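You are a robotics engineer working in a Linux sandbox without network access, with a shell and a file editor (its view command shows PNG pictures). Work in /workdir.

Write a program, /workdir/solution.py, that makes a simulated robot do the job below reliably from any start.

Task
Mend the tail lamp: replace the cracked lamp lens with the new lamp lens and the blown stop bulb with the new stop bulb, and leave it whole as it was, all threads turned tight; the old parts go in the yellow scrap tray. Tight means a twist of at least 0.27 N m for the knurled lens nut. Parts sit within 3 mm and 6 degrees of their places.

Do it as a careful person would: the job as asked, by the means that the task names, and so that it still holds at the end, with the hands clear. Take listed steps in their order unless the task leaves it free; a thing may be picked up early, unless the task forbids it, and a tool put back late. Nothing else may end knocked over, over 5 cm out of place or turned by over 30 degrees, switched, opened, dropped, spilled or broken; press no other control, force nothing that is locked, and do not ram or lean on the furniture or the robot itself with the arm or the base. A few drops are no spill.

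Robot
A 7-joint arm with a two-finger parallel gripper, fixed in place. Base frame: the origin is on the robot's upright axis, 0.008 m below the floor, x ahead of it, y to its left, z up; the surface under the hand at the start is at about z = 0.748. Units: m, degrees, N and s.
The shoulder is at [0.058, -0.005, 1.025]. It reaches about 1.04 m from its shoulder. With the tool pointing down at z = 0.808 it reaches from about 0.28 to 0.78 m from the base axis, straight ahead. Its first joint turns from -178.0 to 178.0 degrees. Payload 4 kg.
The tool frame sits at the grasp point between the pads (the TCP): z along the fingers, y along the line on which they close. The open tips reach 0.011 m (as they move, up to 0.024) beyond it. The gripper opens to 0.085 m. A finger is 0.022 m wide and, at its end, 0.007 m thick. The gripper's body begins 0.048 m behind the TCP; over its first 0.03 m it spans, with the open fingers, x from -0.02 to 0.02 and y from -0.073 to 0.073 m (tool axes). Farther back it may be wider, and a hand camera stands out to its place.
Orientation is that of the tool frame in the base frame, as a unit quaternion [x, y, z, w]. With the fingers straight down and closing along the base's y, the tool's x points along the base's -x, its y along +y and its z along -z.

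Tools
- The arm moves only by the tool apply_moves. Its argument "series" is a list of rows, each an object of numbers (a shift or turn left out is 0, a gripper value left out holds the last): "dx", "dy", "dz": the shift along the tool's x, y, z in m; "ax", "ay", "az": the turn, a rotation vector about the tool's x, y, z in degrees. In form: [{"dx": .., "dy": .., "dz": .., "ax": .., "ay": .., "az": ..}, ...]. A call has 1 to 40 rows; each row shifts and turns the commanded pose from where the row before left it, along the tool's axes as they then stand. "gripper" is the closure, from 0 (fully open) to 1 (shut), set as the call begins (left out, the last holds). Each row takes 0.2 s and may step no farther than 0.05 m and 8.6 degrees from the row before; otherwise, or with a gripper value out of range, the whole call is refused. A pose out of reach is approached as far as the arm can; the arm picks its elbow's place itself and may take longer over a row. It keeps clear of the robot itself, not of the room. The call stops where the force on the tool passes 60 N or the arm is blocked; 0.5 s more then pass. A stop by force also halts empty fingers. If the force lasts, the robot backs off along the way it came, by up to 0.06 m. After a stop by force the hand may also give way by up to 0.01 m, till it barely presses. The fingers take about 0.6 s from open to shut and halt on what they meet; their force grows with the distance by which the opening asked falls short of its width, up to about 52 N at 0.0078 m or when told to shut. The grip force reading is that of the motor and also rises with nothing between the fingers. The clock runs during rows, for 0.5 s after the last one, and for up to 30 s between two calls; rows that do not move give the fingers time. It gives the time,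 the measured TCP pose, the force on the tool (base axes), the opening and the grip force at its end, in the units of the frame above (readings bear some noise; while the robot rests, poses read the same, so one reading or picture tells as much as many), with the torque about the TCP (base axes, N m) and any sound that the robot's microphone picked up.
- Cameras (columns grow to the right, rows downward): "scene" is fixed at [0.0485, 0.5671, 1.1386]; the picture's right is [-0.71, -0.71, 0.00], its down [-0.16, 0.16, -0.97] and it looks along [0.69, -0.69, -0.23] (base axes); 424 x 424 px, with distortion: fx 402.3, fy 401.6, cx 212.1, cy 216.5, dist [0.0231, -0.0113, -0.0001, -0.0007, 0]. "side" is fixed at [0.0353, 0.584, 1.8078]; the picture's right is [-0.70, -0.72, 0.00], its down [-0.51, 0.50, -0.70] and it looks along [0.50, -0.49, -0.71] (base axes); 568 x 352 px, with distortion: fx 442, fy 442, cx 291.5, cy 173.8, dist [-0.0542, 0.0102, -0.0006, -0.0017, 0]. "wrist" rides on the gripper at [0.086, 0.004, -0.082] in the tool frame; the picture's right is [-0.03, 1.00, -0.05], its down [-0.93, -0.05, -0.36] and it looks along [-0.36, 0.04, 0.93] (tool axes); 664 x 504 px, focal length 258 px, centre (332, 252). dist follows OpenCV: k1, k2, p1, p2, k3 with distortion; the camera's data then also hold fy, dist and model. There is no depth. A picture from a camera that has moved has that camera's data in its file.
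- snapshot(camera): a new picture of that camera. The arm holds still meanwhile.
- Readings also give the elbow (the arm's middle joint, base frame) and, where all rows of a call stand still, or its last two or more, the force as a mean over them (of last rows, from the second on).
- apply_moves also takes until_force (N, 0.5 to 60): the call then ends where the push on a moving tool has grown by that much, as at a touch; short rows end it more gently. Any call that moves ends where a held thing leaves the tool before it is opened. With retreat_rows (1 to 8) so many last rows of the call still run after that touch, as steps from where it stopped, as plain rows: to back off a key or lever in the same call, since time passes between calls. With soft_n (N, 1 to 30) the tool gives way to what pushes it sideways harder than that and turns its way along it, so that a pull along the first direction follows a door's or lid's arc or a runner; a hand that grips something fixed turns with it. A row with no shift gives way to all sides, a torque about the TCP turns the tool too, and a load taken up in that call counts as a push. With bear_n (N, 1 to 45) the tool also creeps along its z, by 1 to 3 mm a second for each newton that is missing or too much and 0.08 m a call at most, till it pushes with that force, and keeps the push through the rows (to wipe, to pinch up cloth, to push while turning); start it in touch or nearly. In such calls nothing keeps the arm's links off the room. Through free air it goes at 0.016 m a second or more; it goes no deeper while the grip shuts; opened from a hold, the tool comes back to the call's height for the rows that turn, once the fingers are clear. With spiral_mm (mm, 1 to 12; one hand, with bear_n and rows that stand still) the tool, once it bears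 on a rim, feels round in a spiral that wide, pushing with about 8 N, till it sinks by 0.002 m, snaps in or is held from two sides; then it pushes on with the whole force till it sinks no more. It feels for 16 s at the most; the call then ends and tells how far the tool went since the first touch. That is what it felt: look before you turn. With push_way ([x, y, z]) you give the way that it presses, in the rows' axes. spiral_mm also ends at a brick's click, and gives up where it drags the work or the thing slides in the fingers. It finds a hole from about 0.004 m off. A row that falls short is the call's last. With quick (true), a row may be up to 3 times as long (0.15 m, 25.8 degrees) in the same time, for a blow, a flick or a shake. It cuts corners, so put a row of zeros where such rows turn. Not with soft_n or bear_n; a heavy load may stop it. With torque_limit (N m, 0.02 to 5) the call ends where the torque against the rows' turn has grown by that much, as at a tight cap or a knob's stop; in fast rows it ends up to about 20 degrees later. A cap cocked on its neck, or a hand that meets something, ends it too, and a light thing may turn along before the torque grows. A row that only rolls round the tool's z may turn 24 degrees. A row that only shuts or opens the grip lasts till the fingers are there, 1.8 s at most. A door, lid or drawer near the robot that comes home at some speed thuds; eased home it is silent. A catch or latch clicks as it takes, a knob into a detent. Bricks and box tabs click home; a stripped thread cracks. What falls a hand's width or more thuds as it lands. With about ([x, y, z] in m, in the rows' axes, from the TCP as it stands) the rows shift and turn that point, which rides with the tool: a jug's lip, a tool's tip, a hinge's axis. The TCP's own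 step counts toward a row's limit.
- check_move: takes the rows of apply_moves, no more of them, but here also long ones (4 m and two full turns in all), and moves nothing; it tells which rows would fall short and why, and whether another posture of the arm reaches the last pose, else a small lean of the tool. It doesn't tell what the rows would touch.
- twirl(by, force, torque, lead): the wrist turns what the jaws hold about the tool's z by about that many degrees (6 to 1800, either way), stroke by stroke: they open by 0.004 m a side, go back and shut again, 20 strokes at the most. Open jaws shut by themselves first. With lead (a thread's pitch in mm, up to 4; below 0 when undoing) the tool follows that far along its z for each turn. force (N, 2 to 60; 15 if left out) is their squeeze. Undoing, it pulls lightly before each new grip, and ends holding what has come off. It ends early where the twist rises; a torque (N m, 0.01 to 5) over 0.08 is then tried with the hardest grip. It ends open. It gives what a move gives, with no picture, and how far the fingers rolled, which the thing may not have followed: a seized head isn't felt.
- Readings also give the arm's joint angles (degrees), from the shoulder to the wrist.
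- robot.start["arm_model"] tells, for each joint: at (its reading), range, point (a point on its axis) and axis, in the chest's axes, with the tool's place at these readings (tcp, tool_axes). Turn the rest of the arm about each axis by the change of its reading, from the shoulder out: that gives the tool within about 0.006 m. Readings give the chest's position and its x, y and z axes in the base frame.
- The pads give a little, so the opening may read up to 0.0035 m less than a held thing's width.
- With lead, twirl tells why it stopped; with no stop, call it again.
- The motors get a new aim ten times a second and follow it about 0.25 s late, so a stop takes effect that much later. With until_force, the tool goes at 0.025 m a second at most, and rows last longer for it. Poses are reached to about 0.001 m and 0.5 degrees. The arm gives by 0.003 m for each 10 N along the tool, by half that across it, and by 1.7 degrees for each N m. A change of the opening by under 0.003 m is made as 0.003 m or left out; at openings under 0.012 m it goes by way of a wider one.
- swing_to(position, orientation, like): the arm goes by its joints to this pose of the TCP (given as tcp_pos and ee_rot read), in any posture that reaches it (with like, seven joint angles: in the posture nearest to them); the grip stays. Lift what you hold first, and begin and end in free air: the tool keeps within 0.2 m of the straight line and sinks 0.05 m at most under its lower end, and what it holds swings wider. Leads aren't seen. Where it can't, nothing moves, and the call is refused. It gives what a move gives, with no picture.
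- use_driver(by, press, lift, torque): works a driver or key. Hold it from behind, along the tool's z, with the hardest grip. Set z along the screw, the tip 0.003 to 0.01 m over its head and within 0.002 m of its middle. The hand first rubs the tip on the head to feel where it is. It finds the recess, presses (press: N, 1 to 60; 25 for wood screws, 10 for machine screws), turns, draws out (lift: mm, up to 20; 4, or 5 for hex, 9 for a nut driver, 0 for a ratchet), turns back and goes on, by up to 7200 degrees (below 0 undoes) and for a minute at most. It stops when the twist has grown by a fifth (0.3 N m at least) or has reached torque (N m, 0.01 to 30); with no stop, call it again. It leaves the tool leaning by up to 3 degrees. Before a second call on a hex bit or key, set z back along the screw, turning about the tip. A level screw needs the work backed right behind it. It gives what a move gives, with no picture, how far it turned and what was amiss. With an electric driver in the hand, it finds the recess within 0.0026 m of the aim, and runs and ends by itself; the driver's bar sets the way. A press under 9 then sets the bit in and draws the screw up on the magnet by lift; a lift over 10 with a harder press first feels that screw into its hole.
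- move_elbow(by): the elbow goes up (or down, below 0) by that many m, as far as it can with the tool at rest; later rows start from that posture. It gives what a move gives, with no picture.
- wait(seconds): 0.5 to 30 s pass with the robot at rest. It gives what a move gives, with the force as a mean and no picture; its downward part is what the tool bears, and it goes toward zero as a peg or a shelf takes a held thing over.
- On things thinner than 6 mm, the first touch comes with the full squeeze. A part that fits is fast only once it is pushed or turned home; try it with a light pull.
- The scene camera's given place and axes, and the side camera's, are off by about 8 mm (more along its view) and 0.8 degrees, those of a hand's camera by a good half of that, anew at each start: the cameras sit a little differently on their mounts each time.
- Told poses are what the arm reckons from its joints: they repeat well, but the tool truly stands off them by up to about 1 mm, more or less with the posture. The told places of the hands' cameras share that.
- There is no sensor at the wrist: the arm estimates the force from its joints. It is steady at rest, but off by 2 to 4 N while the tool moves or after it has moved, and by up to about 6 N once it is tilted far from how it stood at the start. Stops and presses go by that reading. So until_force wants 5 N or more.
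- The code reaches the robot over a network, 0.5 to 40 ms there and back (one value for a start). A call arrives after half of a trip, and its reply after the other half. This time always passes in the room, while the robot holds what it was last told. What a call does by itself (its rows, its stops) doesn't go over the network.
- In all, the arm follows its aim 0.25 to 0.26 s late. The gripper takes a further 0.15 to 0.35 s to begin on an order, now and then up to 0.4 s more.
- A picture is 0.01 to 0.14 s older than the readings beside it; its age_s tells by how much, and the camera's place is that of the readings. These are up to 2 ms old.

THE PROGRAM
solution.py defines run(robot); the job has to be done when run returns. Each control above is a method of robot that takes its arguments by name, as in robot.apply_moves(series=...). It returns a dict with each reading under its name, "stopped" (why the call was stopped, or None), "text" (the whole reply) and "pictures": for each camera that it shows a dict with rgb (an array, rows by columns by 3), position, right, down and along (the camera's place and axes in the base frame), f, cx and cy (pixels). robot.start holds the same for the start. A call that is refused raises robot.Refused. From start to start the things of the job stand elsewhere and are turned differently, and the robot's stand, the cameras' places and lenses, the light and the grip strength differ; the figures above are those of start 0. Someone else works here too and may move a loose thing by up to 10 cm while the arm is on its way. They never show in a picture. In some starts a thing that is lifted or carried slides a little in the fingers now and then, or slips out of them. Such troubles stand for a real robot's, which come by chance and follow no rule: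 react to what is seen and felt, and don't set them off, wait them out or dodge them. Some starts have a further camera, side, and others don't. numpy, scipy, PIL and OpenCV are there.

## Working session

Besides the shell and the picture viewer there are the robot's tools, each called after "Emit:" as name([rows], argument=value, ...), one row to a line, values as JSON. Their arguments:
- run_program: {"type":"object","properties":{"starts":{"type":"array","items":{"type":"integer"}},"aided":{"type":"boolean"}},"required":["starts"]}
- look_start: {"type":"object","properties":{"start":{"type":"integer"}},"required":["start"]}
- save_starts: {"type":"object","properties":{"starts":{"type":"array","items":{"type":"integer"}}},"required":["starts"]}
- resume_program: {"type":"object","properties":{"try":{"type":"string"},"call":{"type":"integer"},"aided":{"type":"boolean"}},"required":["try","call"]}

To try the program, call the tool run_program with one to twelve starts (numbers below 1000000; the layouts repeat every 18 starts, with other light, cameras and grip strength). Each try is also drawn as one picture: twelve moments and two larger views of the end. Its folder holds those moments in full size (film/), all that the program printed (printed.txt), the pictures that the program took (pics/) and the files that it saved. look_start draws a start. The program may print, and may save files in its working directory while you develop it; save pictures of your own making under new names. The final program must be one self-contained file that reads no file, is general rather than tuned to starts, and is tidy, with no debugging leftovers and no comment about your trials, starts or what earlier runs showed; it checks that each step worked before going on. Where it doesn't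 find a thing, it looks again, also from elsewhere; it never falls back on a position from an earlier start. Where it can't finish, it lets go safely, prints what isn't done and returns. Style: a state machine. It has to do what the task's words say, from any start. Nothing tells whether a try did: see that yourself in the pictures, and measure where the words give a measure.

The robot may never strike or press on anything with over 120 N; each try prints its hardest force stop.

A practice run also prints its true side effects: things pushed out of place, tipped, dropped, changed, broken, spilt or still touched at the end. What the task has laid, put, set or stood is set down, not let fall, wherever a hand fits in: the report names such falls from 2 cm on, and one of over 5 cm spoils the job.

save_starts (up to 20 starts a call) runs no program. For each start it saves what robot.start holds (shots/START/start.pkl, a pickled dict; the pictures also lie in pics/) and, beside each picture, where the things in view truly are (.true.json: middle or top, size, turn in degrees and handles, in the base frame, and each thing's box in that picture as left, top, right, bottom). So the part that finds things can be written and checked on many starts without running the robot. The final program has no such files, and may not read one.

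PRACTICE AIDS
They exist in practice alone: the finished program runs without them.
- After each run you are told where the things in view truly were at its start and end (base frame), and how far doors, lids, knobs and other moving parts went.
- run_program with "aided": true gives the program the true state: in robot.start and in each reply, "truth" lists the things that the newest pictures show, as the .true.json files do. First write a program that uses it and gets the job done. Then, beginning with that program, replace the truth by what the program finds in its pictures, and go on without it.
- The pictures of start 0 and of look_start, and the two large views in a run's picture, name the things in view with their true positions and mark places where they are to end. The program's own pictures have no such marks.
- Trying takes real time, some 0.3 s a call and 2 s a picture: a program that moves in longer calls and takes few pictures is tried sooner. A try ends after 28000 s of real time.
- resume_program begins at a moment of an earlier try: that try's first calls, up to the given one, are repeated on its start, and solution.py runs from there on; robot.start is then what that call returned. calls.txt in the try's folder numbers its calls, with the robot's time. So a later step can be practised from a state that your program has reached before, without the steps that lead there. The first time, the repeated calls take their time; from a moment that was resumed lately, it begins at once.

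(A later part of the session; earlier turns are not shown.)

```bash
cd /workdir && cat src/30_sight.py src/35_find.py src/40_bench.py
```

```text
# ------------------------------------------------------------------------------------------- sight

VIVID = 2.0 * np.eye(3) - 1.0 / 3  # makes a change of colour count for more than one of brightness


class View:
    """A picture with its camera; `mount` is how the camera truly stands against its told pose."""

    def __init__(self, picture, mount=Pose(), hand=None, load=None):
        self.rgb = cv2.GaussianBlur(picture["rgb"].astype(np.float32), (0, 0), 0.6)
        self.told = Pose(picture["position"], np.array([picture[axis] for axis in ("right", "down", "along")]).T)
        self.camera = self.told * mount
        self.focal, self.centre = picture["f"], np.array([picture["cx"], picture["cy"]]) - 0.5
        self.hand = hand
        self.clear = np.ones(self.rgb.shape[:2], np.float32)
        for thing in filter(None, (hand, load)):
            for part in thing.bodies:
                cv2.fillConvexPoly(self.clear, cv2.convexHull(self.project(thing.at(part.points)).astype(np.int32)), 0)
        self.clear = largest_patch(cv2.erode(self.clear, np.ones((9, 9)))).astype(np.float32)

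    def project(self, points, camera=None):
        q = (camera or self.camera).local(points)
        return self.focal * q[..., :2] / np.maximum(q[..., 2:], 0.005) + self.centre

    def inside(self, pixels, border=2):
        return ((pixels >= border) & (pixels < np.array(self.rgb.shape[1::-1]) - 1 - border)).all(-1)

    @cached_property
    def tints(self):
        """For each colour that matters, how well each pixel has it (0 to 1)."""
        hue, saturation, value = cv2.split(cv2.cvtColor(self.rgb, cv2.COLOR_RGB2HSV))
        log = np.log(cv2.GaussianBlur(self.rgb, (0, 0), 1.2) + 25)
        smooth = np.hypot(norm(cv2.Sobel(log, -1, 1, 0)), norm(cv2.Sobel(log, -1, 0, 1))) < 0.3
        labels, _ = ndimage.label(ndimage.binary_erosion(smooth & (value > 30) & (self.clear > 0), border_value=1))
        area = np.bincount(labels.ravel())
        vivid = np.bincount(labels.ravel(), saturation.ravel()) / area
        table = (area > 0.04 * labels.size) & (vivid > 0.13) & (vivid < 0.58)
        table[0] = False
        table &= np.abs(vivid - vivid[np.argmax(area * table)]) < 0.07
        bare = ndimage.binary_dilation(table[labels], iterations=3).astype(np.float32)
        bare = cv2.morphologyEx(bare, cv2.MORPH_CLOSE, np.ones((5, 5)))

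        def tint(hues, saturations, darkest):
            return (1 - bare) * band(wrap(hue), *hues, 5) * band(saturation, *saturations, 0.06) * band(value, darkest, 999, 15)

        tints = {"bare": bare, "red": tint((-30, 20), (0.5, 2), 40), "amber": tint((13, 52), (0.48, 2), 50),
                 "pink": tint((-40, 30), (0.1, 0.66), 80), "cream": tint((21, 72), (0.07, 0.66), 100),
                 "yellow": tint((28, 66), (0.42, 2), 40), "brass": tint((20, 64), (0.38, 2), 15),
                 "grey": tint((-999, 999), (-1, 0.22), 55), "paper": tint((-999, 999), (-1, 0.28), 120),
                 "black": (1 - bare) * band(value, -99, 80, 15) * band(value * saturation, -99, 26, 6)}
        return tints | {"not " + name: 1 - tints[name] for name in ("grey", "black")}

    def sees(self, points):
        pixels = self.project(points)
        return self.inside(pixels) * sample(self.clear, pixels)

    def outline(self, thing, others=(), spacing=3.0):
        """Visible points on the outlines of a thing's parts (its own axes), with their outward normals."""
        points, normals = [], []
        for part in thing.parts:
            pixels = self.project(thing.at(part.points))
            loop = cv2.convexHull(pixels.astype(np.float32), returnPoints=False)[:, 0]
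            loop = np.append(loop, loop[0])
            sides = np.diff(pixels[loop], axis=0)
            run = np.append(0, np.cumsum(norm(sides)))
            marks = np.arange(spacing / 2, run[-1], max(spacing, run[-1] / 300))
            side = np.searchsorted(run, marks) - 1
            found = np.stack([np.interp(marks, run, axis) for axis in part.points[loop].T], -1)
            seen = ~thing.hides(thing.at(found), self.camera.p, -0.0003, but=part)
            points.append(found[seen])
            normals.append(unit(sides[side][seen, ::-1] * [1, -1]))
        points, normals = np.vstack(points), np.vstack(normals)
        seen = self.inside(self.project(thing.at(points)))
        for other in (self.hand, *others):
            if other:
                seen &= ~other.hides(thing.at(points), self.camera.p, 0.001)
        return points[seen], normals[seen]

    def edges(self, pixels, normals, reach):
        """The offset of the likeliest edge along each normal, and how distinct it is (0 to 1)."""
        steps = np.arange(-np.ceil(2 * reach + 2), np.ceil(2 * reach + 2) + 0.1, 0.5)
        line = pixels[:, None] + steps[:, None] * normals[:, None]
        left, mid, right = (sample(self.rgb, line + k * normals[:, None, ::-1] * [1, -1]) @ VIVID for k in (-1.5, 0, 1.5))
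        colour = (left + mid + right) / 3
        slope = norm(colour[:, 2:] - colour[:, :-2])
        contrast = np.maximum(slope - norm(left - right)[:, 1:-1] / 3, 0) / (colour[:, 1:-1].sum(-1) / 1.7 + 80)
        distinct = (contrast ** 2 / (contrast ** 2 + 0.03 ** 2))[:, 1:-1]
        before, peak, after = slope[:, :-2], slope[:, 1:-1], slope[:, 2:]
        distinct *= (peak >= before) & (peak > after)
        offset = steps[2:-2] + 0.25 * (after - before) / np.maximum(2 * peak - before - after, np.abs(after - before) + 1e-6)
        best = np.arange(len(pixels)), np.argmax(distinct * np.exp(-0.5 * (offset / reach) ** 2), axis=1)
        return offset[best], distinct[best]


def band(values, low, high, soft):
    return np.clip(np.minimum(values - low, high - values) / (2 * soft) + 0.5, 0, 1)


def largest_patch(mask):
    labels, _ = ndimage.label(mask)
    return labels == 1 + np.argmax(np.bincount(labels.ravel(), minlength=2)[1:])


def sample(image, pixels):
    flat = np.asarray(pixels, np.float32).reshape(-1, 1, 2)
    values = [cv2.remap(image, flat[k:k + 30000], None, cv2.INTER_LINEAR, borderMode=cv2.BORDER_REPLICATE)
              for k in range(0, len(flat), 30000)]
    return np.concatenate(values or [[]]).reshape(pixels.shape[:-1] + image.shape[2:])


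def fit(thing, views, leeway, reach=6.0, frame=None, others=()):
    """Move a thing till its outlines lie on edges.

    leeway: how far each of these may well be off, 0 where it is known: shift (3) and turn (3) in
    `frame`, scale, stretch (3), and the camera's shift (3) and turn (3).
    """
    frame = frame or Pose(thing.pose.p)
    leeway = np.pad(np.array(leeway, float), (0, 16 - len(leeway)))
    basis = np.diag(leeway)[leeway > 0]

    def varied(u):
        q = u @ basis
        pose = frame * Pose(q[:3], turn(q[3:6])) * frame.inverse() * thing.pose
        return Thing(thing.parts, pose, thing.size * (1 + q[6] + q[7:10])), Pose(q[10:13], turn(q[13:]))

    u = np.zeros(len(basis))
    for near in np.geomspace(reach, 0.6, 12).clip(1.0):
        now, mount = varied(u)
        nudged = [varied(u + 1e-3 * e) for e in np.eye(len(u))]
        slopes, offsets, weights = [], [], []
        for view in views:
            points, normals = view.outline(now, others)
            pixels = view.project(now.at(points), view.camera * mount)
            offset, distinct = view.edges(pixels, normals, near)
            slopes.append(np.stack([((view.project(t.at(points), view.camera * m) - pixels) * normals).sum(-1)
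                                    for t, m in nudged], -1) / 1e-3)
            offsets.append(offset)
            weights.append(distinct)
        slopes, offsets, weights = np.vstack(slopes), np.hstack(offsets), np.hstack(weights)
        step = np.zeros(len(u))
        for _ in range(3):
            weighted = slopes.T * weights / (1 + ((offsets - slopes @ step) / near) ** 2) ** 2 / near ** 2
            step = np.linalg.solve(weighted @ slopes + np.eye(len(u)), weighted @ offsets - u)
        u += step
    now, mount = varied(u)
    now.support = (weights * np.exp(-0.5 * offsets ** 2)).sum() / (len(weights) + 3)
    now.evidence = now.support ** 2 * len(weights)
    return now, mount


def tint_at(views, name, points, unseen=0.0):
    """How well points have a colour, as the mean over the views that see them."""
    seen = [view.sees(points) for view in views]
    total = sum(weight * sample(view.tints[name], view.project(points)) for view, weight in zip(views, seen))
    return (total + 0.05 * unseen) / (sum(seen) + 0.05)


def grid(centre, extent, cell):
    steps = np.arange(-extent, extent + cell / 2, cell)
    return centre + steps[None, :, None] * X + steps[:, None, None] * Y


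def sightings(marks, views, centre, extent, possible, count=8):
    """The poses on the level of `centre` where the coloured marks match best, with their scores."""
    cell = 0.003
    plan = grid(centre, extent + 0.12, cell)
    maps = {name: cv2.GaussianBlur(tint_at(views, name, plan + points[0, 2] * Z, 0.5 * name.startswith("not")), (0, 0), 0.8)
            for name, points in marks.items()}
    places = plan[(tint_at(views, "bare", plan + 0.012 * Z, 1.0) < 0.6) & (norm(plan - centre) < extent)]
    if possible:
        places = places[possible(places)]
    yaws = np.arange(0, 360, 10)
    scores = np.ones((len(yaws), len(places)))
    for score, yaw in zip(scores, yaws):
        for name, points in marks.items():
            cells = np.rint((places[:, None] + points @ turn(yaw * Z).T - plan[0, 0])[..., :2] / cell).astype(int)
            score *= maps[name][tuple(cells.clip(0, len(plan) - 1).T[::-1])].mean(0)
    for _ in range(count):
        if not (scores > 0.07).any():
            break
        yaw, place = np.unravel_index(scores.argmax(), scores.shape)
        yield Pose(places[place], turn(yaws[yaw] * Z)), scores[yaw, place]
        scores[:, norm(places - places[place]) < 0.02] = 0


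def patch(xs, ys, z):
    return np.array([[x, y, z] for x in xs for y in ys])


def two_tone(first, second, z):
    half = patch((0.016, 0.035, 0.054), (-0.019, 0, 0.019), z)
    return {first: half * [-1, 1, 1], second: half}


def dot(tint, z):
    return {tint: ring(0.006, z)[::5], "not " + tint: ring(0.019, z)[::3]}


OLD_LENS, NEW_LENS, OLD_BULB, NEW_BULB = "cracked lens", "new lens", "blown bulb", "new bulb"
LENS_NUT, SCRAP_TRAY, LAMP, LEAFLET = "lens nut", "scrap tray", "lamp", "leaflet"

# How a thing is known: its shape, its colours as seen from above, the ways it can lie (the usual one
# first), shifts from which to start its fit, and a hole (z pointing out) that tells its faces apart.
Kind = namedtuple("Kind", "parts marks rests slips hole", defaults=[[0], None])
LENS_RESTS = [Thing(LENS, Pose()).resting(turn(a * X)) for a in (0, 90, 180, 270)]
BULB_RESTS = [Pose(GLOBE_RADIUS * Z, turn(yaw * Z) @ turn((BULB_SAG - 90) * Y)) for yaw in range(0, 360, 45)]
BULB_STANDING = Pose(GLOBE_RADIUS * Z)
NUT_RESTS = [Thing(NUT, Pose()).resting(turn(yaw * Z) @ turn(tilt * Y))
             for tilt in (0, 50, 90, 180) for yaw in range(0, 360, 60 if tilt % 180 else 360)]
CAP_MARK = {"brass": patch((0.018, 0.023), (-0.003, 0.003), 0.009)}
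LAMP_MARKS = two_tone("pink", "cream", LENS_TOP) | dot("grey", LENS_TOP + NUT_RIM) | {"bare": oblong(0.24, 0.15, 0.07, 0)[::2]}
KINDS = {LAMP: Kind(SHUT_LAMP, LAMP_MARKS, [Pose()]),
         OLD_LENS: Kind(LENS, two_tone("pink", "cream", LENS_HEIGHT), LENS_RESTS, [0, -0.006, 0.006], Pose(LENS_HEIGHT * Z)),
         NEW_LENS: Kind(LENS, two_tone("red", "amber", LENS_HEIGHT), LENS_RESTS, [0, -0.006, 0.006], Pose(LENS_HEIGHT * Z)),
         OLD_BULB: Kind(BULB, dot("black", GLOBE_RADIUS), [BULB_STANDING, *BULB_RESTS]),
         NEW_BULB: Kind(BULB, dot("grey", GLOBE_RADIUS) | CAP_MARK, [*BULB_RESTS, BULB_STANDING]),
         LENS_NUT: Kind(NUT, dot("grey", NUT_RIM), NUT_RESTS, hole=Pose(R=turn(180 * X)))}
ON_TABLE = [0.005, 0.005, 0.0007, 0, 0, 12]
LOOSE = [0.005, 0.005, 0.005, 12, 12, 12]


def find_trays(views, centre, extent):
    cell = 0.003
    plan = grid(centre, extent + 0.15, cell)
    yellow = ndimage.binary_opening(tint_at(views, "yellow", plan + TRAY_HEIGHT * Z) > 0.55, np.ones((5, 5)))
    points = plan[largest_patch(yellow)]
    if len(points) * cell ** 2 < 0.3 * TRAY_LENGTH * TRAY_WIDTH:
        return []
    middle, sides, angle = cv2.minAreaRect(points[:, :2].astype(np.float32))
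    pose = Pose([*middle, centre[2]], turn((angle + 90 * (sides[1] > sides[0])) * Z))
    size = np.clip([max(sides) / TRAY_LENGTH, min(sides) / TRAY_WIDTH, 1], 0.85, 1.15)
    tray, _ = fit(Thing(TRAY, pose, size), views, [0.005, 0.005, 0, 0, 0, 3, 0, 0.03, 0.03, 0.02], 4)
    tray.score = 1.0
    return [tray]


def lies_as_usual(kind, thing):
    return abs(thing.tilt() - angle_between(kind.rests[0].z, Z)) < 25


def credit(kind, thing, views):
    """A factor for a way to lie: more for the usual one, and for one that has its hole where a hole shows."""
    darkness = []
    for view in views if kind.hole else ():
        points = thing.at(kind.hole.at(np.vstack([ring(0.001, 0), ring(0.006, 0)])))
        if unit(view.camera.p - points[0]) @ (thing.pose * kind.hole).z > 0.3 and view.sees(points).min() > 0.5:
            inner, outer = np.split(sample(view.rgb, view.project(points))[:, 0] + 20, 2)
            darkness.append(np.clip(4.7 - 5 * inner.mean() / np.percentile(outer, 20), -0.3, 1))
    return 1 + 0.2 * lies_as_usual(kind, thing) + np.mean(darkness or 0)


def likeness(thing):
    return thing.support * thing.score ** 0.5


def find_things(name, views, centre, extent, size, possible=None, leeway=ON_TABLE, levels=(0,), others=()):
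    """Whatever may be that thing within `extent` of a place on the table, or on levels above it; the likeliest first."""
    if name == SCRAP_TRAY:
        return find_trays(views, centre, extent)
    kind, found = KINDS[name], []
    leads = [(score * (0.7 if level else 1), level, pose)
             for level in levels for pose, score in sightings(kind.marks, views, centre + level * Z, extent, possible)]
    for score, level, pose in sorted(leads, key=lambda lead: -lead[0]):
        near = [thing for thing in found if norm((thing.centre() - pose.p)[:2]) < 0.025]
        if len(found) >= 12 or len(near) >= 3 or any(thing.support > 0.6 for thing in near):
            continue
        starts = [Thing(kind.parts, pose * Pose(rest.p * size + slip * X, rest.R), size) for rest in kind.rests for slip in kind.slips]
        fits = [fit(start, views, LOOSE if level else leeway, frame=Pose(start.centre()))[0] for start in starts]
        best = max(fits, key=lambda thing: thing.evidence * credit(kind, thing, views))
        best, _ = fit(best, views, LOOSE if level else leeway, 2, Pose(best.centre()), others)
        best.score = score
        found.append(best)
    found.sort(key=likeness, reverse=True)
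    return [thing for rank, thing in enumerate(found) if all(norm(thing.centre() - better.centre()) > 0.025 for better in found[:rank])]


def find_in_hand(load, view, tool):
    """A held thing: where it is thought to be, or where it has slid to between the pads."""
    pads = Pose(tool.at(0.015 * Z), tool.R)
    stayed, _ = fit(load, [view], [0.0007, 0.0003, 0.0007, 0.5, 2, 0.5], 2.5, pads)
    away = unit(pads.p - view.camera.p)
    across = np.cross(tool.y, away)
    slides = [u * across + v * away for u in np.arange(-0.009, 0.01, 0.003) for v in (-0.005, 0, 0.005)]
    slides += [-sunk * Z for sunk in np.arange(0.012, np.ptp(load.points()[:, 2]) / 2, 0.004)]
    slid = [fit(load.put(load.pose.shifted(slide)), [view], [0.002, 0.0003, 0.002, 0.5, 4, 0.5], 4, pads)[0] for slide in slides]
    slid = max(slid, key=lambda thing: thing.support - 4 * norm(thing.centre() - load.centre()))
    return slid if slid.support > stayed.support + 0.1 else stayed


def find_leaflet(views, centre, outward):
    """The leaflet that leans back behind the lamp, as a wedge on its lower edge."""
    plan = grid(centre, 0.5, 0.004)
    paper = (tint_at(views, "paper", plan) > 0.5) & ((plan - centre) @ heading(outward) > 0.06)
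    points = plan[largest_patch(ndimage.binary_closing(ndimage.binary_opening(paper), iterations=3))]
    if len(points) < 300:
        return None
    edges = []
    for yaw in outward + np.arange(-30, 31):
        frame = Pose(centre, turn(yaw * Z))
        depth, along, _ = frame.local(points).T
        front = np.percentile(depth, 0.3)
        edges.append((np.sum(depth < front + 0.012), frame, front, along[depth < front + 0.03]))
    _, frame, front, along = max(edges, key=lambda edge: edge[0])
    ends = min(along.min(), along.max() - 0.44), max(along.max(), along.min() + 0.44)
    return Thing([Part([[front + back, end, z] for end in ends for back, z in ((0, 0), (0.2, 0), (0.2, 0.29))])], frame)


# ------------------------------------------------------------------------------------------- bench


class Bench:
    """What is known of the work place, and the ways of finding out."""

    def __init__(self, robot, arm):
        self.robot, self.arm = robot, arm
        self.mount = Pose()
        self.table, self.size = 0.745, 1.0  # first guesses, until the lamp is measured
        self.things = {}
        self.strays = set()  # things that may have come to lie on others
        self.load = None  # what the hand holds, in the tool's frame
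        self.overviews, self.close_ups = [], []
        self.ahead = self.first_bearing()

    @property
    def lamp(self):
        return self.things[LAMP]

    def on_table(self, point):
        return np.array([*point[:2], self.table])

    def outward(self, point):
        return bearing(point - self.arm.shoulder)

    def carried(self):
        return self.load and self.load.put(self.arm.pose * self.load.pose)

    def first_bearing(self):
        """Which way the gaudy things lie, by the fixed camera."""
        view = View(self.robot.start["pictures"]["scene"])
        foot = self.on_table(self.arm.shoulder) + 0.025 * Z
        plan = grid(foot, 0.9, 0.005)
        plan = plan[np.abs(norm(plan - foot) - 0.62) < 0.28]
        way = sum(unit(tint_at([view], name, plan) @ (plan - foot)) for name in ("yellow", "red"))
        return bearing(way + 0.01 * (self.arm.pose.p - foot))

    def look(self):
        picture = self.robot.snapshot(camera="wrist")["pictures"]["wrist"]
        return View(picture, self.mount, Thing(hand_parts(self.arm.opening), self.arm.pose), self.carried())

    def travel(self, goal):
        """Go up, across and down, with the hand and its load above everything on the table."""
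        arm = self.arm
        bulk = np.vstack([hand_skin(0.03)] + ([self.load.points()] if self.load else []))
        level = self.table + STUD_TOP + 0.025 - min((bulk @ pose.R.T)[:, 2].min() for pose in arm.path(goal, 0.05))
        if arm.pose.p[2] < level - 0.005:
            arm.go(arm.pose.at_height(level), 0.025)
        arm.go(goal.at_height(max(level, goal.p[2])))
        arm.raise_elbow()
        if goal.p[2] < level:
            arm.go(goal, 0.025)

    def overview(self, way, radius=0.53, height=0.32):
        along = View(self.robot.start["pictures"]["wrist"]).told.z @ Rotation.from_quat(self.robot.start["ee_rot"]).as_matrix()
        place = self.on_table(self.arm.shoulder) + radius * heading(way) + height * Z
        return Pose(place, pointing_down(way + 180, -angle_between(along, Z) - 3))

    def survey(self, attempt=0):
        """Pictures of the whole work place; later attempts take them from elsewhere."""
        ways, radius = (((-20, 0, 20), 0.53), ((30, 10, -10, -30), 0.42), ((-34, -12, 12, 34), 0.58))[attempt % 3]
        cameras = [picture["position"] for name, picture in self.robot.start["pictures"].items() if name != "wrist"]
        self.overviews = []
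        for way in ways:
            pose = self.overview(self.ahead + way, radius)
            if all(norm((pose.p - camera)[:2]) > 0.22 for camera in cameras):
                self.travel(pose)
                self.overviews.append(self.look())
        return self.overviews

    def look_at(self, point, poses, distance, aside=0.04):
        """Pictures of a point for some (roll, pitch) of the tool, the roll counted from the outward way."""
        views = []
        for way, pitch in poses:
            R = pointing_down(self.outward(point) + 180 + way, pitch)
            goal = Pose(point - R @ [aside, 0, distance], R)
            while self.gap(self.arm.within_reach(goal).at(hand_skin(FULL_OPENING)), only=[LEAFLET]) < 0.025:
                goal = goal.shifted(0.01 * Z - 0.01 * heading(self.outward(point)))
            self.travel(goal)
            views.append(self.look())
        return views

    def look_closely(self, point, distance, all_round=False):
        side = -80 if self.arm.joints[6] < 0 else 80
        pitches = (20, -12, -45) if all_round else (0,)
        point = np.minimum(point, self.on_table(point) + LENS_TOP * Z)
        self.close_ups = self.look_at(point, [(side, 18), *((0, pitch) for pitch in pitches), (-side, 18)], distance, 0.02)
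        return self.close_ups

    def measure_lamp(self, lamp):
        """Fit the lamp and the camera's mount together, to pictures from all round."""
        views = self.look_at(lamp.at(0.04 * Z), [(80, 22), (0, -20), (-80, 22)], 0.135, 0.035)
        leeway = [0.01, 0.01, 0.015, 0, 0, 4, 0.04, 0, 0, 0, 0.005, 0.005, 0.007, 0.6, 0.6, 0.6]
        top = Thing(lens_parts(LENS_SEAT)[1:], lamp.pose, 1.0)
        top, mount = max((fit(top.put(top.pose.shifted(lift * Z)), views + self.overviews, leeway, 14) for lift in (-0.015, 0, 0.015)),
                         key=lambda result: result[0].support)
        views += self.look_at(top.at((LENS_TOP + NUT_HEIGHT) * Z), [(-120, 0), (0, 0), (120, 0)], 0.04, 0)
        for view in views + self.overviews:
            view.camera = view.camera * mount
        lamp, rest = fit(Thing(SHUT_LAMP, top.pose, top.size), views, leeway, 4)
        if lamp.support < 0.5:
            raise Setback("what looked like the lamp does not have its shape")
        for view in views + self.overviews:
            view.camera = view.camera * rest
        self.mount = self.mount * mount * rest
        self.things[LAMP], self.table, self.size = lamp, lamp.pose.p[2], lamp.size[0]
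        self.ahead = self.outward(lamp.pose.p)
        self.close_ups = views

    def candidates(self, name, views, centre, extent):
        """Sightings of a thing that are over the table and are not something else that is known."""
        plan = grid(self.lamp.pose.p, 0.7, 0.01)
        bare = ndimage.binary_opening(tint_at(self.overviews + views, "bare", plan) > 0.3)
        top = plan[bare & largest_patch(ndimage.binary_dilation(bare, iterations=2))]
        table = Part(top - Z, top + Z, self.lamp.points())
        others = [thing for other, thing in self.things.items() if other not in (name, LEAFLET)]

        def possible(places):
            tests = [table.heights(places).max(-1) < 0, *(thing.distance(places + 0.012 * Z) > 0.003 for thing in others)]
            if LEAFLET in self.things:
                tests.append(self.things[LEAFLET].distance(places) > (0.005 if name in self.strays else 0.02))
            borne = np.any([thing.distance(places) < 0.02 for thing in others], axis=0)
            return np.all(tests, axis=0) & (borne | (places[:, 2] < self.table + 0.02))

        levels = np.arange(0, STUD_TOP, 0.008) if name in self.strays else [0]
        found = find_things(name, views, self.on_table(centre), extent, self.size, possible, levels=levels, others=others)
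        return [thing for thing in found
                if all(other.distance(thing.centre()) > (0.005 if other.parts in (BULB, NUT) else -0.005) for other in others)]

    def locate(self, name, otherwise=None):
        """Find a loose thing from close by: where it was last seen, else anywhere on the table."""
        leads = [self.things.pop(name)] if name in self.things else []
        for attempt in range(4):
            if attempt or not leads:
                leads = self.candidates(name, self.survey(attempt - 1), self.lamp.pose.p, 0.65)[:3]
            for lead in leads:
                for all_round in (False, True):
                    place = lead.centre()
                    views = self.look_closely(place, 0.07 + 0.7 * norm(np.ptp(lead.points(), axis=0)), all_round)
                    found = self.candidates(name, views, place, 0.14)
                    if not found or likeness(lead := found[0]) < 0.15:
                        break
                    plain = all_round or name == SCRAP_TRAY or lies_as_usual(KINDS[name], lead)
                    if plain and likeness(lead) > 0.34 - 0.04 * attempt and norm((lead.centre() - place)[:2]) < 0.03:
                        self.things[name] = lead
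                        return lead
        raise Setback(f"the {name} is nowhere to be seen", otherwise)

    def confirm(self, name, views):
        """Whether a thing is still where it was seen; if so, its place is brought up to date."""
        thing = self.things[name]
        seen, _ = fit(thing, views, ON_TABLE, 4, Pose(thing.centre()), [self.carried()])
        if seen.support < 0.3 or norm(seen.centre() - thing.centre()) > 0.005:
            return False
        self.things[name] = seen
        return True

    def gap(self, points, only=None, but=()):
        """The least distance from points to the known things."""
        gaps = [0.05]
        for name, thing in self.things.items():
            if name not in but and (only is None or name in only):
                corners = thing.points()
                near = points[((points > corners.min(0) - 0.05) & (points < corners.max(0) + 0.05)).all(-1)]
                gaps.append(thing.distance(near).min(initial=1))
        return min(gaps)

    def clutter(self, points):
        """How much of these points stands where the last close pictures show something unknown."""
        points = points[points[:, 2] < self.table + 0.06]
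        weight = 1 - (points[:, 2] - self.table) / 0.06
        for view in self.close_ups:
            weight *= tint_at([view], "bare", points) < 0.5
        weight *= tint_at(self.close_ups, "bare", points, 1.0) < 0.5
        feet = points[weight > 0] * [1, 1, 0] + (self.table + 0.012) * Z
        unknown = np.ones(len(feet), bool)
        for thing in self.things.values():
            unknown &= thing.distance(feet) > 0.008
        return weight[weight > 0][unknown].sum()

    def cost(self, tool, opening, but=()):
        """How awkward a tool pose is: 0 if it is easily reached and clear of everything."""
        lean = norm(self.arm.lean_needed(tool))
        tool = self.arm.within_reach(tool)
        points = tool.at(hand_skin(opening))
        bulk = points[hand_skin(opening)[:, 2] < -0.02]
        tight = max(0, 0.005 - self.gap(points, but=but), 0.012 - self.gap(bulk, but=but), self.table + 0.012 - bulk[:, 2].min())
        return lean + 3 * max(0, 5 - self.arm.ease(tool)) + 3000 * tight

    def free_spots(self, views):
        """Places on the bare table in easy reach, with the room round each, the best first."""
        cell = 0.01
        plan = grid(self.lamp.pose.p, 0.5, cell)
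        bare = tint_at(self.overviews, "bare", plan) > 0.4
        bare &= tint_at(views, "bare", plan, 1.0) > 0.4
        for thing in self.things.values():
            bare &= thing.distance(plan + 0.012 * Z) > 0.005
        room = ndimage.distance_transform_edt(bare) * cell
        merit = room.clip(0, 0.1) - 0.1 * norm(plan - self.lamp.pose.p)
        merit[np.abs(norm((plan - self.arm.shoulder)[..., :2]) - 0.56) > 0.11] = -1
        while merit.max() > 0:
            best = np.unravel_index(merit.argmax(), merit.shape)
            yield plan[best], room[best]
            merit[norm(plan - plan[best]) < 0.05] = -1
```

```bash
cd /workdir && cat dev/build.sh dev/sh.sh; cat dev/rep.py; ls dev; ls runs/025_start61 runs/025_start61/film; cat dev/probe*.py | head -80
```

```text
#!/bin/sh
# build.sh [dev [drops]]: solution.py from src, with the probe if asked; drops = python dict state->probability
cd /workdir; cat src/*.py > solution.py; [ "$1" = dev ] && sed "s/=DROPS/=${2:-dict()}/" dev/probe.py >> solution.py; python -c "import ast;ast.parse(open('solution.py').read())"; wc -l solution.py
show () 
{ 
    awk -v a=$2 -v b=$3 '{n=substr($2,2)+0} n>=a&&n<=b' runs/$1/log.txt | sed 's/<[a-z_<>]*//; s/  */ /g' | cut -c1-${4:-200}
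}
import sys,glob,re
# rep.py run [pattern]: the notable lines of each try of a run
pat=sys.argv[2] if len(sys.argv)>2 else 'EXC|LAMP|END'
for d in sorted(glob.glob(f'/workdir/runs/{sys.argv[1]}*'),key=lambda d:int(re.findall(r'\d+',d)[-1])):
    try: L=open(d+'/log.txt').read().splitlines()
    except Exception: continue
    print('##',d.split('/')[-1])
    for l in L:
        if re.search(pat,l): print(re.sub(r'\s+',' ',l)[:int(sys.argv[3]) if len(sys.argv)>3 else 190])
build.sh
cal.pkl
collect.py
colours.py
drops.py
e1.py
e10.py
e11.py
e2.py
e3.py
e4.py
e5.py
e6.py
e7.py
e8.py
e9.py
ed.py
ev.py
events.py
mont.py
press.py
probe.py
rep.py
sh.sh
t1.py
t2.py
t3.py
t4.py
t5.py
t6.py
t7.py
v.py
xlib.py
runs/025_start61:
calls.txt
film
film.png
log.txt
pics
printed.txt
solution.py
x_001.pkl
x_001.png
x_002.pkl
x_002.png
x_003.pkl
x_003.png
x_004.pkl
x_004.png
x_005.pkl
x_005.png
x_006.pkl
x_006.png
x_007.pkl
x_007.png
x_008.pkl
x_008.png
x_009.pkl
x_009.png
x_010.pkl
x_010.png
x_011.pkl
x_011.png
x_012.pkl
x_012.png
x_013.pkl
x_013.png
x_014.pkl
x_014.png
x_015.pkl
x_015.png
x_016.pkl
x_016.png
x_017.pkl
x_017.png
x_018.pkl
x_018.png
x_019.pkl
x_019.png
x_020.pkl
x_020.png
x_021.pkl
x_021.png
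x_022.pkl
x_022.png
x_023.pkl
x_023.png
x_024.pkl
x_024.png
x_025.pkl
x_025.png
x_026.pkl
x_026.png
x_027.pkl
x_027.png
x_028.pkl
x_028.png
x_029.pkl
x_029.png
x_030.pkl
x_030.png
x_031.pkl
x_031.png

runs/025_start61/film:
00_0s.png
01_29s.png
02_54s.png
03_79s.png
04_101s.png
05_127s.png
06_152s.png
07_200s.png
08_255s.png
09_346s.png
10_422s.png
11_496s.png


# ---- dev probe
import pickle,sys,time,traceback
np.set_printoptions(precision=4, suppress=True, linewidth=220)
_L=open('log.txt','w'); _S=dict(t=0,T={},n=0,calls=0,fresh=set())
def _log(*a): print(f"{_S['t']:6.1f} #{_S['calls']}",*a,file=_L,flush=True)
def _who(): return '<'.join(f.name for f in traceback.extract_stack()[::-1][2:9] if f.name not in('send','move','_w','run','_run','go','<genexpr>','_call','_fit','_look'))[:44]
_DROP=DROPS
def _maybe_drop(r,kw):
    job=_S['job']; rows=kw['series']
    if not job.held: _S['due']=None; _S['seen']=False
    elif not _S.get('seen') and job.arm.held_at and 'gripper' not in kw and (job.arm.pose.R@np.sum([[q['dx'],q['dy'],q['dz']] for q in rows],0))[2]>0.015 and _S['state']!='press_bulb':
        _S['seen']=True; key=_S['state']
        if key not in _S['once'] and _S['rng'].random()<_DROP.get(key,0): _S['due']=_S['t']+_S['rng'].uniform(*_DROP.get('delay',(0.8,4)))
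        _S['once'].add(key)
    if _S['due'] and 'gripper' not in kw and _S['t']+0.2*len(rows)+0.5>_S['due']:
        k=int(np.clip((_S['due']-_S['t'])/0.2-2,0,len(rows)-1)); _S['due']=None; w=job.arm.held_at
        if k: r.apply_moves(**{**kw,'series':rows[:k]}); _S['calls']+=1
        rep=r.apply_moves(**{**kw,'series':rows[k:k+4]},gripper=1-(w+0.005)/0.085); _S['calls']+=1
        _log('FORCED DROP',job.held,_who(),f"{(rep['tcp_pos'][2]-job.bench.table)*1000:.0f}")
        return r.apply_moves(series=[{'dz':0}],gripper=1-(w-0.006)/0.085)
    return r.apply_moves(**kw)
class _R:
    def __init__(s,r): s._r=r; s.start=r.start; s.Refused=r.Refused
    def __getattr__(s,k):
        def _call(**kw):
            _S['calls']+=1
            rep=_maybe_drop(s._r,kw) if k=='apply_moves' else getattr(s._r,k)(**kw); _S['t']=rep.get('t',_S['t']); _S['rep']=rep
            if k=='snapshot':
                _S['fresh']={t['name'] for t in rep.get('truth') or []}
                for t in rep.get('truth') or []: _S['T'][t['name']]=t
            else:
                o={a:(round(b,3) if isinstance(b,float) else b) for a,b in kw.items() if a in('gripper','until_force','bear_n','torque_limit','by')}
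                _log(' ',_who(),len(kw.get('series',[])),o or '',(np.array(rep['tcp_pos'])*1000).round(1),'F',rep['force'],'Tz',rep['ft_torque'][2],'w',rep['grip_width'],rep['grasp_force'],'q',[round(rep['joint angles'][j]) for j in (2,5,6)],rep['stopped'] or '',*[l for l in rep['text'].splitlines() if l.startswith('heard')])
            return rep
        return _call
_NAMES={OLD_LENS:'cracked lamp lens',NEW_LENS:'new lamp lens',OLD_BULB:'blown stop bulb',NEW_BULB:'new stop bulb',LENS_NUT:'knurled lens nut',SCRAP_TRAY:'yellow scrap tray'}
def _err(name,thing,frame=None):
    t=_S['T'].get(_NAMES.get(name))
    if not t or 'centre' not in t or _NAMES[name] not in _S['fresh']: return f'sup {getattr(thing,"support",-1):.2f}'
    e=(thing.centre()-t['centre'])*1000
    return f"err {(e if frame is None else e@frame).round(1)} tilt {angle_between(thing.pose.z,Z):.1f}/{t['tilt']} "+(f"sup {thing.support:.2f} sc {thing.score:.2f}" if hasattr(thing,'score') else '')
_look0=Bench.look
def _look(s):
    v=_look0(s); n=_S['n']=_S['n']+1; pic=dict(_S['rep']['pictures']['wrist']); rgb=pic.pop('rgb')
    pk=lambda t:(t.pose.p,t.pose.R,t.size)
    pickle.dump(dict(pic=pic,p=s.arm.pose.p,R=s.arm.pose.R,w=s.arm.opening,truth=dict(_S['T']),fresh=_S['fresh'],mount=(s.mount.p,s.mount.R),who=_who(),held=_S['job'].held,load=s.load and pk(s.load),things={k:pk(t) for k,t in s.things.items()},table=s.table,size=s.size),open(f'x_{n:03d}.pkl','wb'))
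    cv2.imwrite(f'x_{n:03d}.png',rgb[...,::-1]); _log('LOOK',n,_who(),(s.arm.pose.local(v.told.at([0,.03,.12]))*1000).round(1)); return v
Bench.look=_look
_fit0=fit
def _fit(thing,views,*a,**k):
    r=_fit0(thing,views,*a,**k); w=_who()
    if not w.startswith(('find_things','find_in_hand')): _log('FIT',w,'moved',((r[0].centre()-thing.centre())*1000).round(1),turn_vector(r[0].pose.R@thing.pose.R.T).round(1),f'sup {r[0].support:.2f}')
    return r
fit=_fit
def _wrap(cls,name,after):
    f=getattr(cls,name)
    def _w(s,*a,**k):
        r=f(s,*a,**k); after(s,r,*a); return r
    _w.__name__=name; setattr(cls,name,_w)
_wrap(Bench,'candidates',lambda s,r,name,*a:_log('CAND',name,[_err(name,t) for t in r[:3]]))
def _ml(s,r,*a):
    t=_S['T'].get('knurled lens nut')
    _log('LAMP',t and ((s.lamp.at(Z*(LENS_TOP+NUT_HEIGHT/2))-t['centre'])*1000).round(1),round(s.size,3),round(s.table,4),(s.mount.p*1000).round(1),turn_vector(s.mount.R).round(2))
_wrap(Bench,'measure_lamp',_ml)
_fih=find_in_hand
def find_in_hand(*a):
    r=_fih(*a); _S['sup']=r.support; return r
_ch=Handler.check_hold
def _w(s,*a,**k):
    b=_err(s.held,s.bench.carried(),s.arm.pose.R); r=_ch(s,*a,**k); _log('HOLD',s.held,'before',b,'after',_err(s.held,s.bench.carried(),s.arm.pose.R),(s.bench.load.pose.p*1000).round(1),f"sup {_S['sup']:.2f}"); return r
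Handler.check_hold=_w
_wrap(Handler,'best_grasp',lambda s,g,name,*a:_log('GRASP',name,f'cost {s.grasp_cost(name,g):.1f} demerit {g.demerit:.1f} lean {norm(s.arm.lean_needed(g.tool)):.1f} bench {s.bench.cost(g.tool,g.opening,[name]):.1f}',g.opening,s.arm.posture(g.tool).round()))
def _state(name):
    f=getattr(Job,name)
    def _w(s,*a,**k):
        if not a and sys._getframe(1).f_code.co_name=='run': _log('STATE',name,f'cpu {time.process_time():.0f}'); _S['state']=name
        try: return f(s,*a,**k)
        except Exception as e:
```

```bash
cd /workdir && . dev/sh.sh; show 025_start61 204 222 190; echo; show 025_start62 318 345 190
```

```text
 431.2 #204 settle 10 [ 660.5 -100.3 884.4] F [-1.5, 0.7, 0.9] Tz 0.01 w 0.0688 0.0 q [-123, -117, 175] 
 431.9 #205 close_on 33 {'until_force': 8} [ 659.5 -100.9 883.9] F [-1.0, -0.4, 1.6] Tz 0.04 w 0.0684 0.0 q [-123, -117, 175] 
 432.7 #206 settle 9 [ 659. -101.9 884.3] F [0.0, -0.4, -0.4] Tz 0.02 w 0.0688 0.1 q [-123, -117, 175] 
 433.4 #207 settle 9 [ 658.2 -102. 883.1] F [0.2, 0.5, 0.4] Tz 0.06 w 0.0688 0.1 q [-123, -117, 175] 
 434.1 #208 settle 9 [ 656.6 -102.3 883. ] F [1.1, 1.5, 0.5] Tz 0.11 w 0.0688 0.1 q [-123, -117, 175] 
 434.8 #209 settle 9 [ 656.3 -102.6 882.1] F [-0.3, 0.3, 0.0] Tz 0.01 w 0.0688 0.1 q [-123, -117, 175] 
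 436.1 #210 rest 1 {'gripper': 0.453} [ 656.3 -102.8 882.1] F [-0.2, 0.2, 0.0] Tz 0.01 w 0.0468 0.3 q [-123, -117, 175] 
 437.2 #211 rest 1 {'gripper': 0.241} [ 656.3 -102.7 882.1] F [-0.2, 0.3, -0.1] Tz 0.01 w 0.0648 0.1 q [-123, -117, 175] 
 437.2 #211 EXC lift_old_lens Setback('the fingers closed to 0.0468 m on a thing 0.0525 m wide') 
 437.2 #211 STATE lift_old_lens cpu 92
 438.9 #212 rest 1 {'gripper': 0.2} [ 656.3 -102.7 882.1] F [-0.1, 0.3, -0.1] Tz 0.02 w 0.0688 0.2 q [-123, -117, 175] 
 439.6 #213 travel 9 [ 655.2 -103.4 881.8] F [-0.8, -0.1, -0.8] Tz 0.01 w 0.0684 0.1 q [-123, -117, 175] 
 440.7 #214 raise_elbow 0 {'by': 0.15} [ 655.3 -103.8 882.3] F [-0.5, 0.0, -0.5] Tz -0.06 w 0.0688 0.2 q [-118, -115, 176] 
 441.4 #215 travel 9 [ 654. -103.7 881.9] F [0.6, -0.2, -0.9] Tz 0.02 w 0.0688 0.4 q [-124, -117, 175] 
 442.1 #216 settle 9 [ 653.3 -104.1 881.9] F [-1.0, -0.1, -0.8] Tz 0.02 w 0.0688 0.0 q [-124, -117, 175] 
 442.8 #217 settle 9 [ 653.3 -104.2 881.9] F [-0.8, -0.7, 0.0] Tz 0.05 w 0.0688 0.0 q [-124, -117, 175] 
 443.5 #218 settle 9 [ 651.7 -104.4 881.7] F [-2.3, 0.6, 1.2] Tz 0.03 w 0.0688 0.1 q [-124, -117, 175] 
 444.2 #219 settle 9 [ 651. -105.1 881.9] F [-0.9, -0.6, 0.3] Tz 0.04 w 0.0684 0.0 q [-124, -117, 176] 
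 444.9 #220 close_on 32 {'until_force': 8} [ 650. -106. 880.5] F [1.1, 0.6, 0.0] Tz 0.21 w 0.0684 0.0 q [-124, -117, 175] 
 445.7 #221 settle 9 [ 648.6 -106.1 880.6] F [0.1, 0.9, 0.2] Tz 0.16 w 0.0684 0.1 q [-124, -117, 175] 
 446.4 #222 settle 9 [ 648. -106.9 880.5] F [-0.1, 0.9, 1.0] Tz 0.12 w 0.0684 0.1 q [-124, -117, 175] 

 565.0 #318 LOOK 51 pick [ 1.9 -5.2 18. ]
 565.0 #318 FIT confirm moved [-0.4 -0.4 -0.6] [ 0. 0. -0.2] sup 0.77
 565.8 #319 settle 3 [517.2 219.9 886.3] F [1.8, 0.7, 0.6] Tz -0.14 w 0.0676 0.2 q [-116, -117, 175] 
 566.6 #320 settle 3 [517. 218.8 886.2] F [1.2, 0.1, 0.6] Tz -0.11 w 0.0676 0.1 q [-116, -117, 175] 
 567.3 #321 settle 3 [516.5 217.7 887.1] F [0.0, -0.9, 1.6] Tz -0.09 w 0.0676 0.0 q [-116, -117, 176] 
 568.1 #322 settle 3 [515.2 216.4 887. ] F [1.1, -0.2, 0.7] Tz -0.06 w 0.0676 0.1 q [-116, -117, 175] 
 569.0 #323 close_on 21 {'until_force': 8} [513.9 217.1 882. ] F [0.3, -0.3, 1.8] Tz 0.04 w 0.0676 0.0 q [-116, -117, 175] 
 569.7 #324 settle 5 [514. 217.2 880.9] F [0.9, 0.8, 2.2] Tz 0.04 w 0.0676 0.1 q [-116, -117, 175] 
 570.5 #325 settle 5 [513. 217.1 879.6] F [2.3, 0.3, 1.6] Tz 0.03 w 0.0676 0.0 q [-116, -118, 175] 
 571.2 #326 settle 5 [512.6 215.9 878.8] F [1.7, -0.5, 2.2] Tz -0.01 w 0.0676 0.0 q [-116, -118, 175] 
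 572.0 #327 settle 5 [512.6 216.1 877.5] F [1.7, 0.0, 2.8] Tz 0.0 w 0.0676 0.1 q [-116, -117, 175] 
 573.1 #328 rest 1 {'gripper': 0.438} [512.6 216.1 877.5] F [1.7, 0.3, 2.8] Tz -0.02 w 0.0476 0.1 q [-116, -117, 176] 
 574.2 #329 rest 1 {'gripper': 0.226} [512.6 216.1 877.6] F [2.7, -0.7, 2.7] Tz -0.01 w 0.0657 0.0 q [-116, -117, 175] 
 574.2 #329 EXC fetch_lens Setback('the fingers closed to 0.0476 m on a thing 0.0538 m wide') 
 574.2 #329 STATE fetch_lens cpu 110
 575.0 #330 travel 5 [511.2 217.5 878.8] F [2.0, -1.2, 1.2] Tz -0.02 w 0.0657 0.0 q [-116, -117, 175] 
 575.8 #331 raise_elbow 0 {'by': 0.15} [511.3 217.4 878.8] F [1.8, -1.3, 1.4] Tz -0.01 w 0.0657 0.1 q [-116, -117, 175] 
 575.8 #332 LOOK 52 look_at [ 1.9 -4.5 18.2]
 577.8 #333 travel 7 [500.9 211.6 943.2] F [1.3, -0.6, 0.4] Tz -0.1 w 0.0657 0.0 q [-96, -98, 129] 
 580.0 #334 raise_elbow 0 {'by': 0.15} [501. 211.8 943.5] F [0.1, -1.4, 1.3] Tz -0.01 w 0.0657 0.0 q [-53, -71, 153] 
 580.0 #335 LOOK 53 look_at [ 1.7 -5.1 17.9]
 582.9 #336 travel 11 [540.8 190.4 941.1] F [-0.1, -0.2, 0.1] Tz -0.02 w 0.0657 0.0 q [-57, -76, 90] 
 584.3 #337 raise_elbow 0 {'by': 0.15} [540.1 190.4 940.4] F [2.0, 0.2, 2.3] Tz 0.05 w 0.0657 0.0 q [-37, -73, 101] 
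 584.3 #338 LOOK 54 look_at [ 1.8 -4.8 18.1]
 584.3 #338 CAND new lens ['err [ 0.3 -0.3 0.2] tilt 0.0/0 sup 0.83 sc 0.73', 'err [30.8 3.1 0.6] tilt 0.0/0 sup 0.10 sc 0.19']
 584.3 #338 GRASP new lens cost 0.4 demerit 0.0 lean 0.0 bench 0.0 0.068 [26. 45. 0. 92. -0. 43. 71.]
 593.4 #339 rest 1 {'gripper': 0.2} [540.1 190.3 940.4] F [2.0, 0.3, 2.3] Tz 0.05 w 0.0688 0.0 q [-37, -73, 101] 
 599.3 #340 travel 27 [519.1 220.2 883.7] F [0.9, 2.8, 2.1] Tz -0.09 w 0.0688 0.0 q [-29, -60, -127] 
 607.8 #341 travel 40 [518.9 220.7 852. ] F [1.3, 1.4, 0.4] Tz -0.08 w 0.0688 0.1 q [-88, -89, 152] 
 609.7 #342 travel 6 [518.9 220.6 849.1] F [0.4, -0.9, 0.5] Tz 0.02 w 0.0688 0.0 q [-110, -110, 175] 
 609.7 #343 LOOK 55 pick [ 2.1 -4.9 17.9]
 609.7 #343 FIT confirm moved [-0.2 -0.4 -0.2] [ 0. 0. -0.1] sup 0.74
 610.6 #344 settle 3 [519.3 219.5 848.8] F [1.2, -0.1, 1.0] Tz -0.03 w 0.0688 0.1 q [-117, -117, 175] 
 611.3 #345 settle 3 [519.4 219.3 848.7] F [1.2, -0.4, 1.0] Tz -0.03 w 0.0688 0.1 q [-117, -117, 175] 
```

```bash
cd /workdir && for r in 020 022 025; do for d in runs/${r}_*; do echo -n "$(basename $d) "; grep -m1 ' LAMP ' $d/log.txt | awk '{for(i=1;i<=NF;i++) if($i ~ /^(0\.9|1\.0)[0-9]*$/ && i>4){printf "%s ",$i;}}'; grep -E "take<close_on<(lift_old|pick<fetch_lens)" $d/log.txt | sed -E 's/.*gripper.: ([0-9.]+).* w ([0-9.]+) ([0-9.]+) .*/[\1 \2 \3]/' | head -3| tr '\n' ' '; echo; done; done
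```

```text
020_start44 0.9 1.034 [0.439 0.0536 59.0] [0.439 0.0536 57.8] 
020_start45 1.011 [0.453 0.0521 31.7] [0.453 0.0521 32.8] 
020_start46 0.977 [0.474 0.0507 72.0] [0.474 0.0507 64.9] 
020_start47 1.013 [0.452 0.0524 31.7] [0.452 0.0524 30.9] 
020_start48 0.9 0.986 [0.468 0.0516 31.4] 
020_start49 0.999 [0.461 0.0515 43.1] [0.461 0.0515 42.9] 
020_start50 0.9 1.012 [0.453 0.0528 52.4] [0.453 0.0528 51.9] 
020_start51 1.009 [0.454 0.0524 71.0] [0.454 0.0532 85.7] 
020_start52 0.979 [0.473 0.0511 21.3] [0.473 0.0511 19.7] 
020_start53 1.017 [0.45 0.0528 35.6] [0.45 0.0524 35.6] 
020_start54 0.988 [0.468 0.0511 37.6] [0.468 0.0511 36.7] 
020_start55 0.964 [0.482 0.05 34.8] [0.482 0.05 34.7] 
022_start39 0.97 [0.479 0.0507 32.0] [0.479 0.0525 38.8] 
022_start48 0.9 0.982 [0.471 0.0516 33.0] [0.471 0.0516 32.3] 
025_start58 1.003 [0.458 0.0519 27.2] [0.458 0.0519 27.1] [0.458 0.0508 20.8] 
025_start60 1.014 
025_start61 1.011 [0.453 0.0468 0.3] [0.241 0.0648 0.1] [0.453 0.0464 0.0] 
025_start62 1.036 [0.438 0.054 31.3] [0.438 0.0476 0.1] [0.226 0.0657 0.0] 
025_start63 1.006 [0.456 0.0521 44.8] [0.456 0.0521 44.3] [0.456 0.0508 37.5] 
025_start64 0.97 
```

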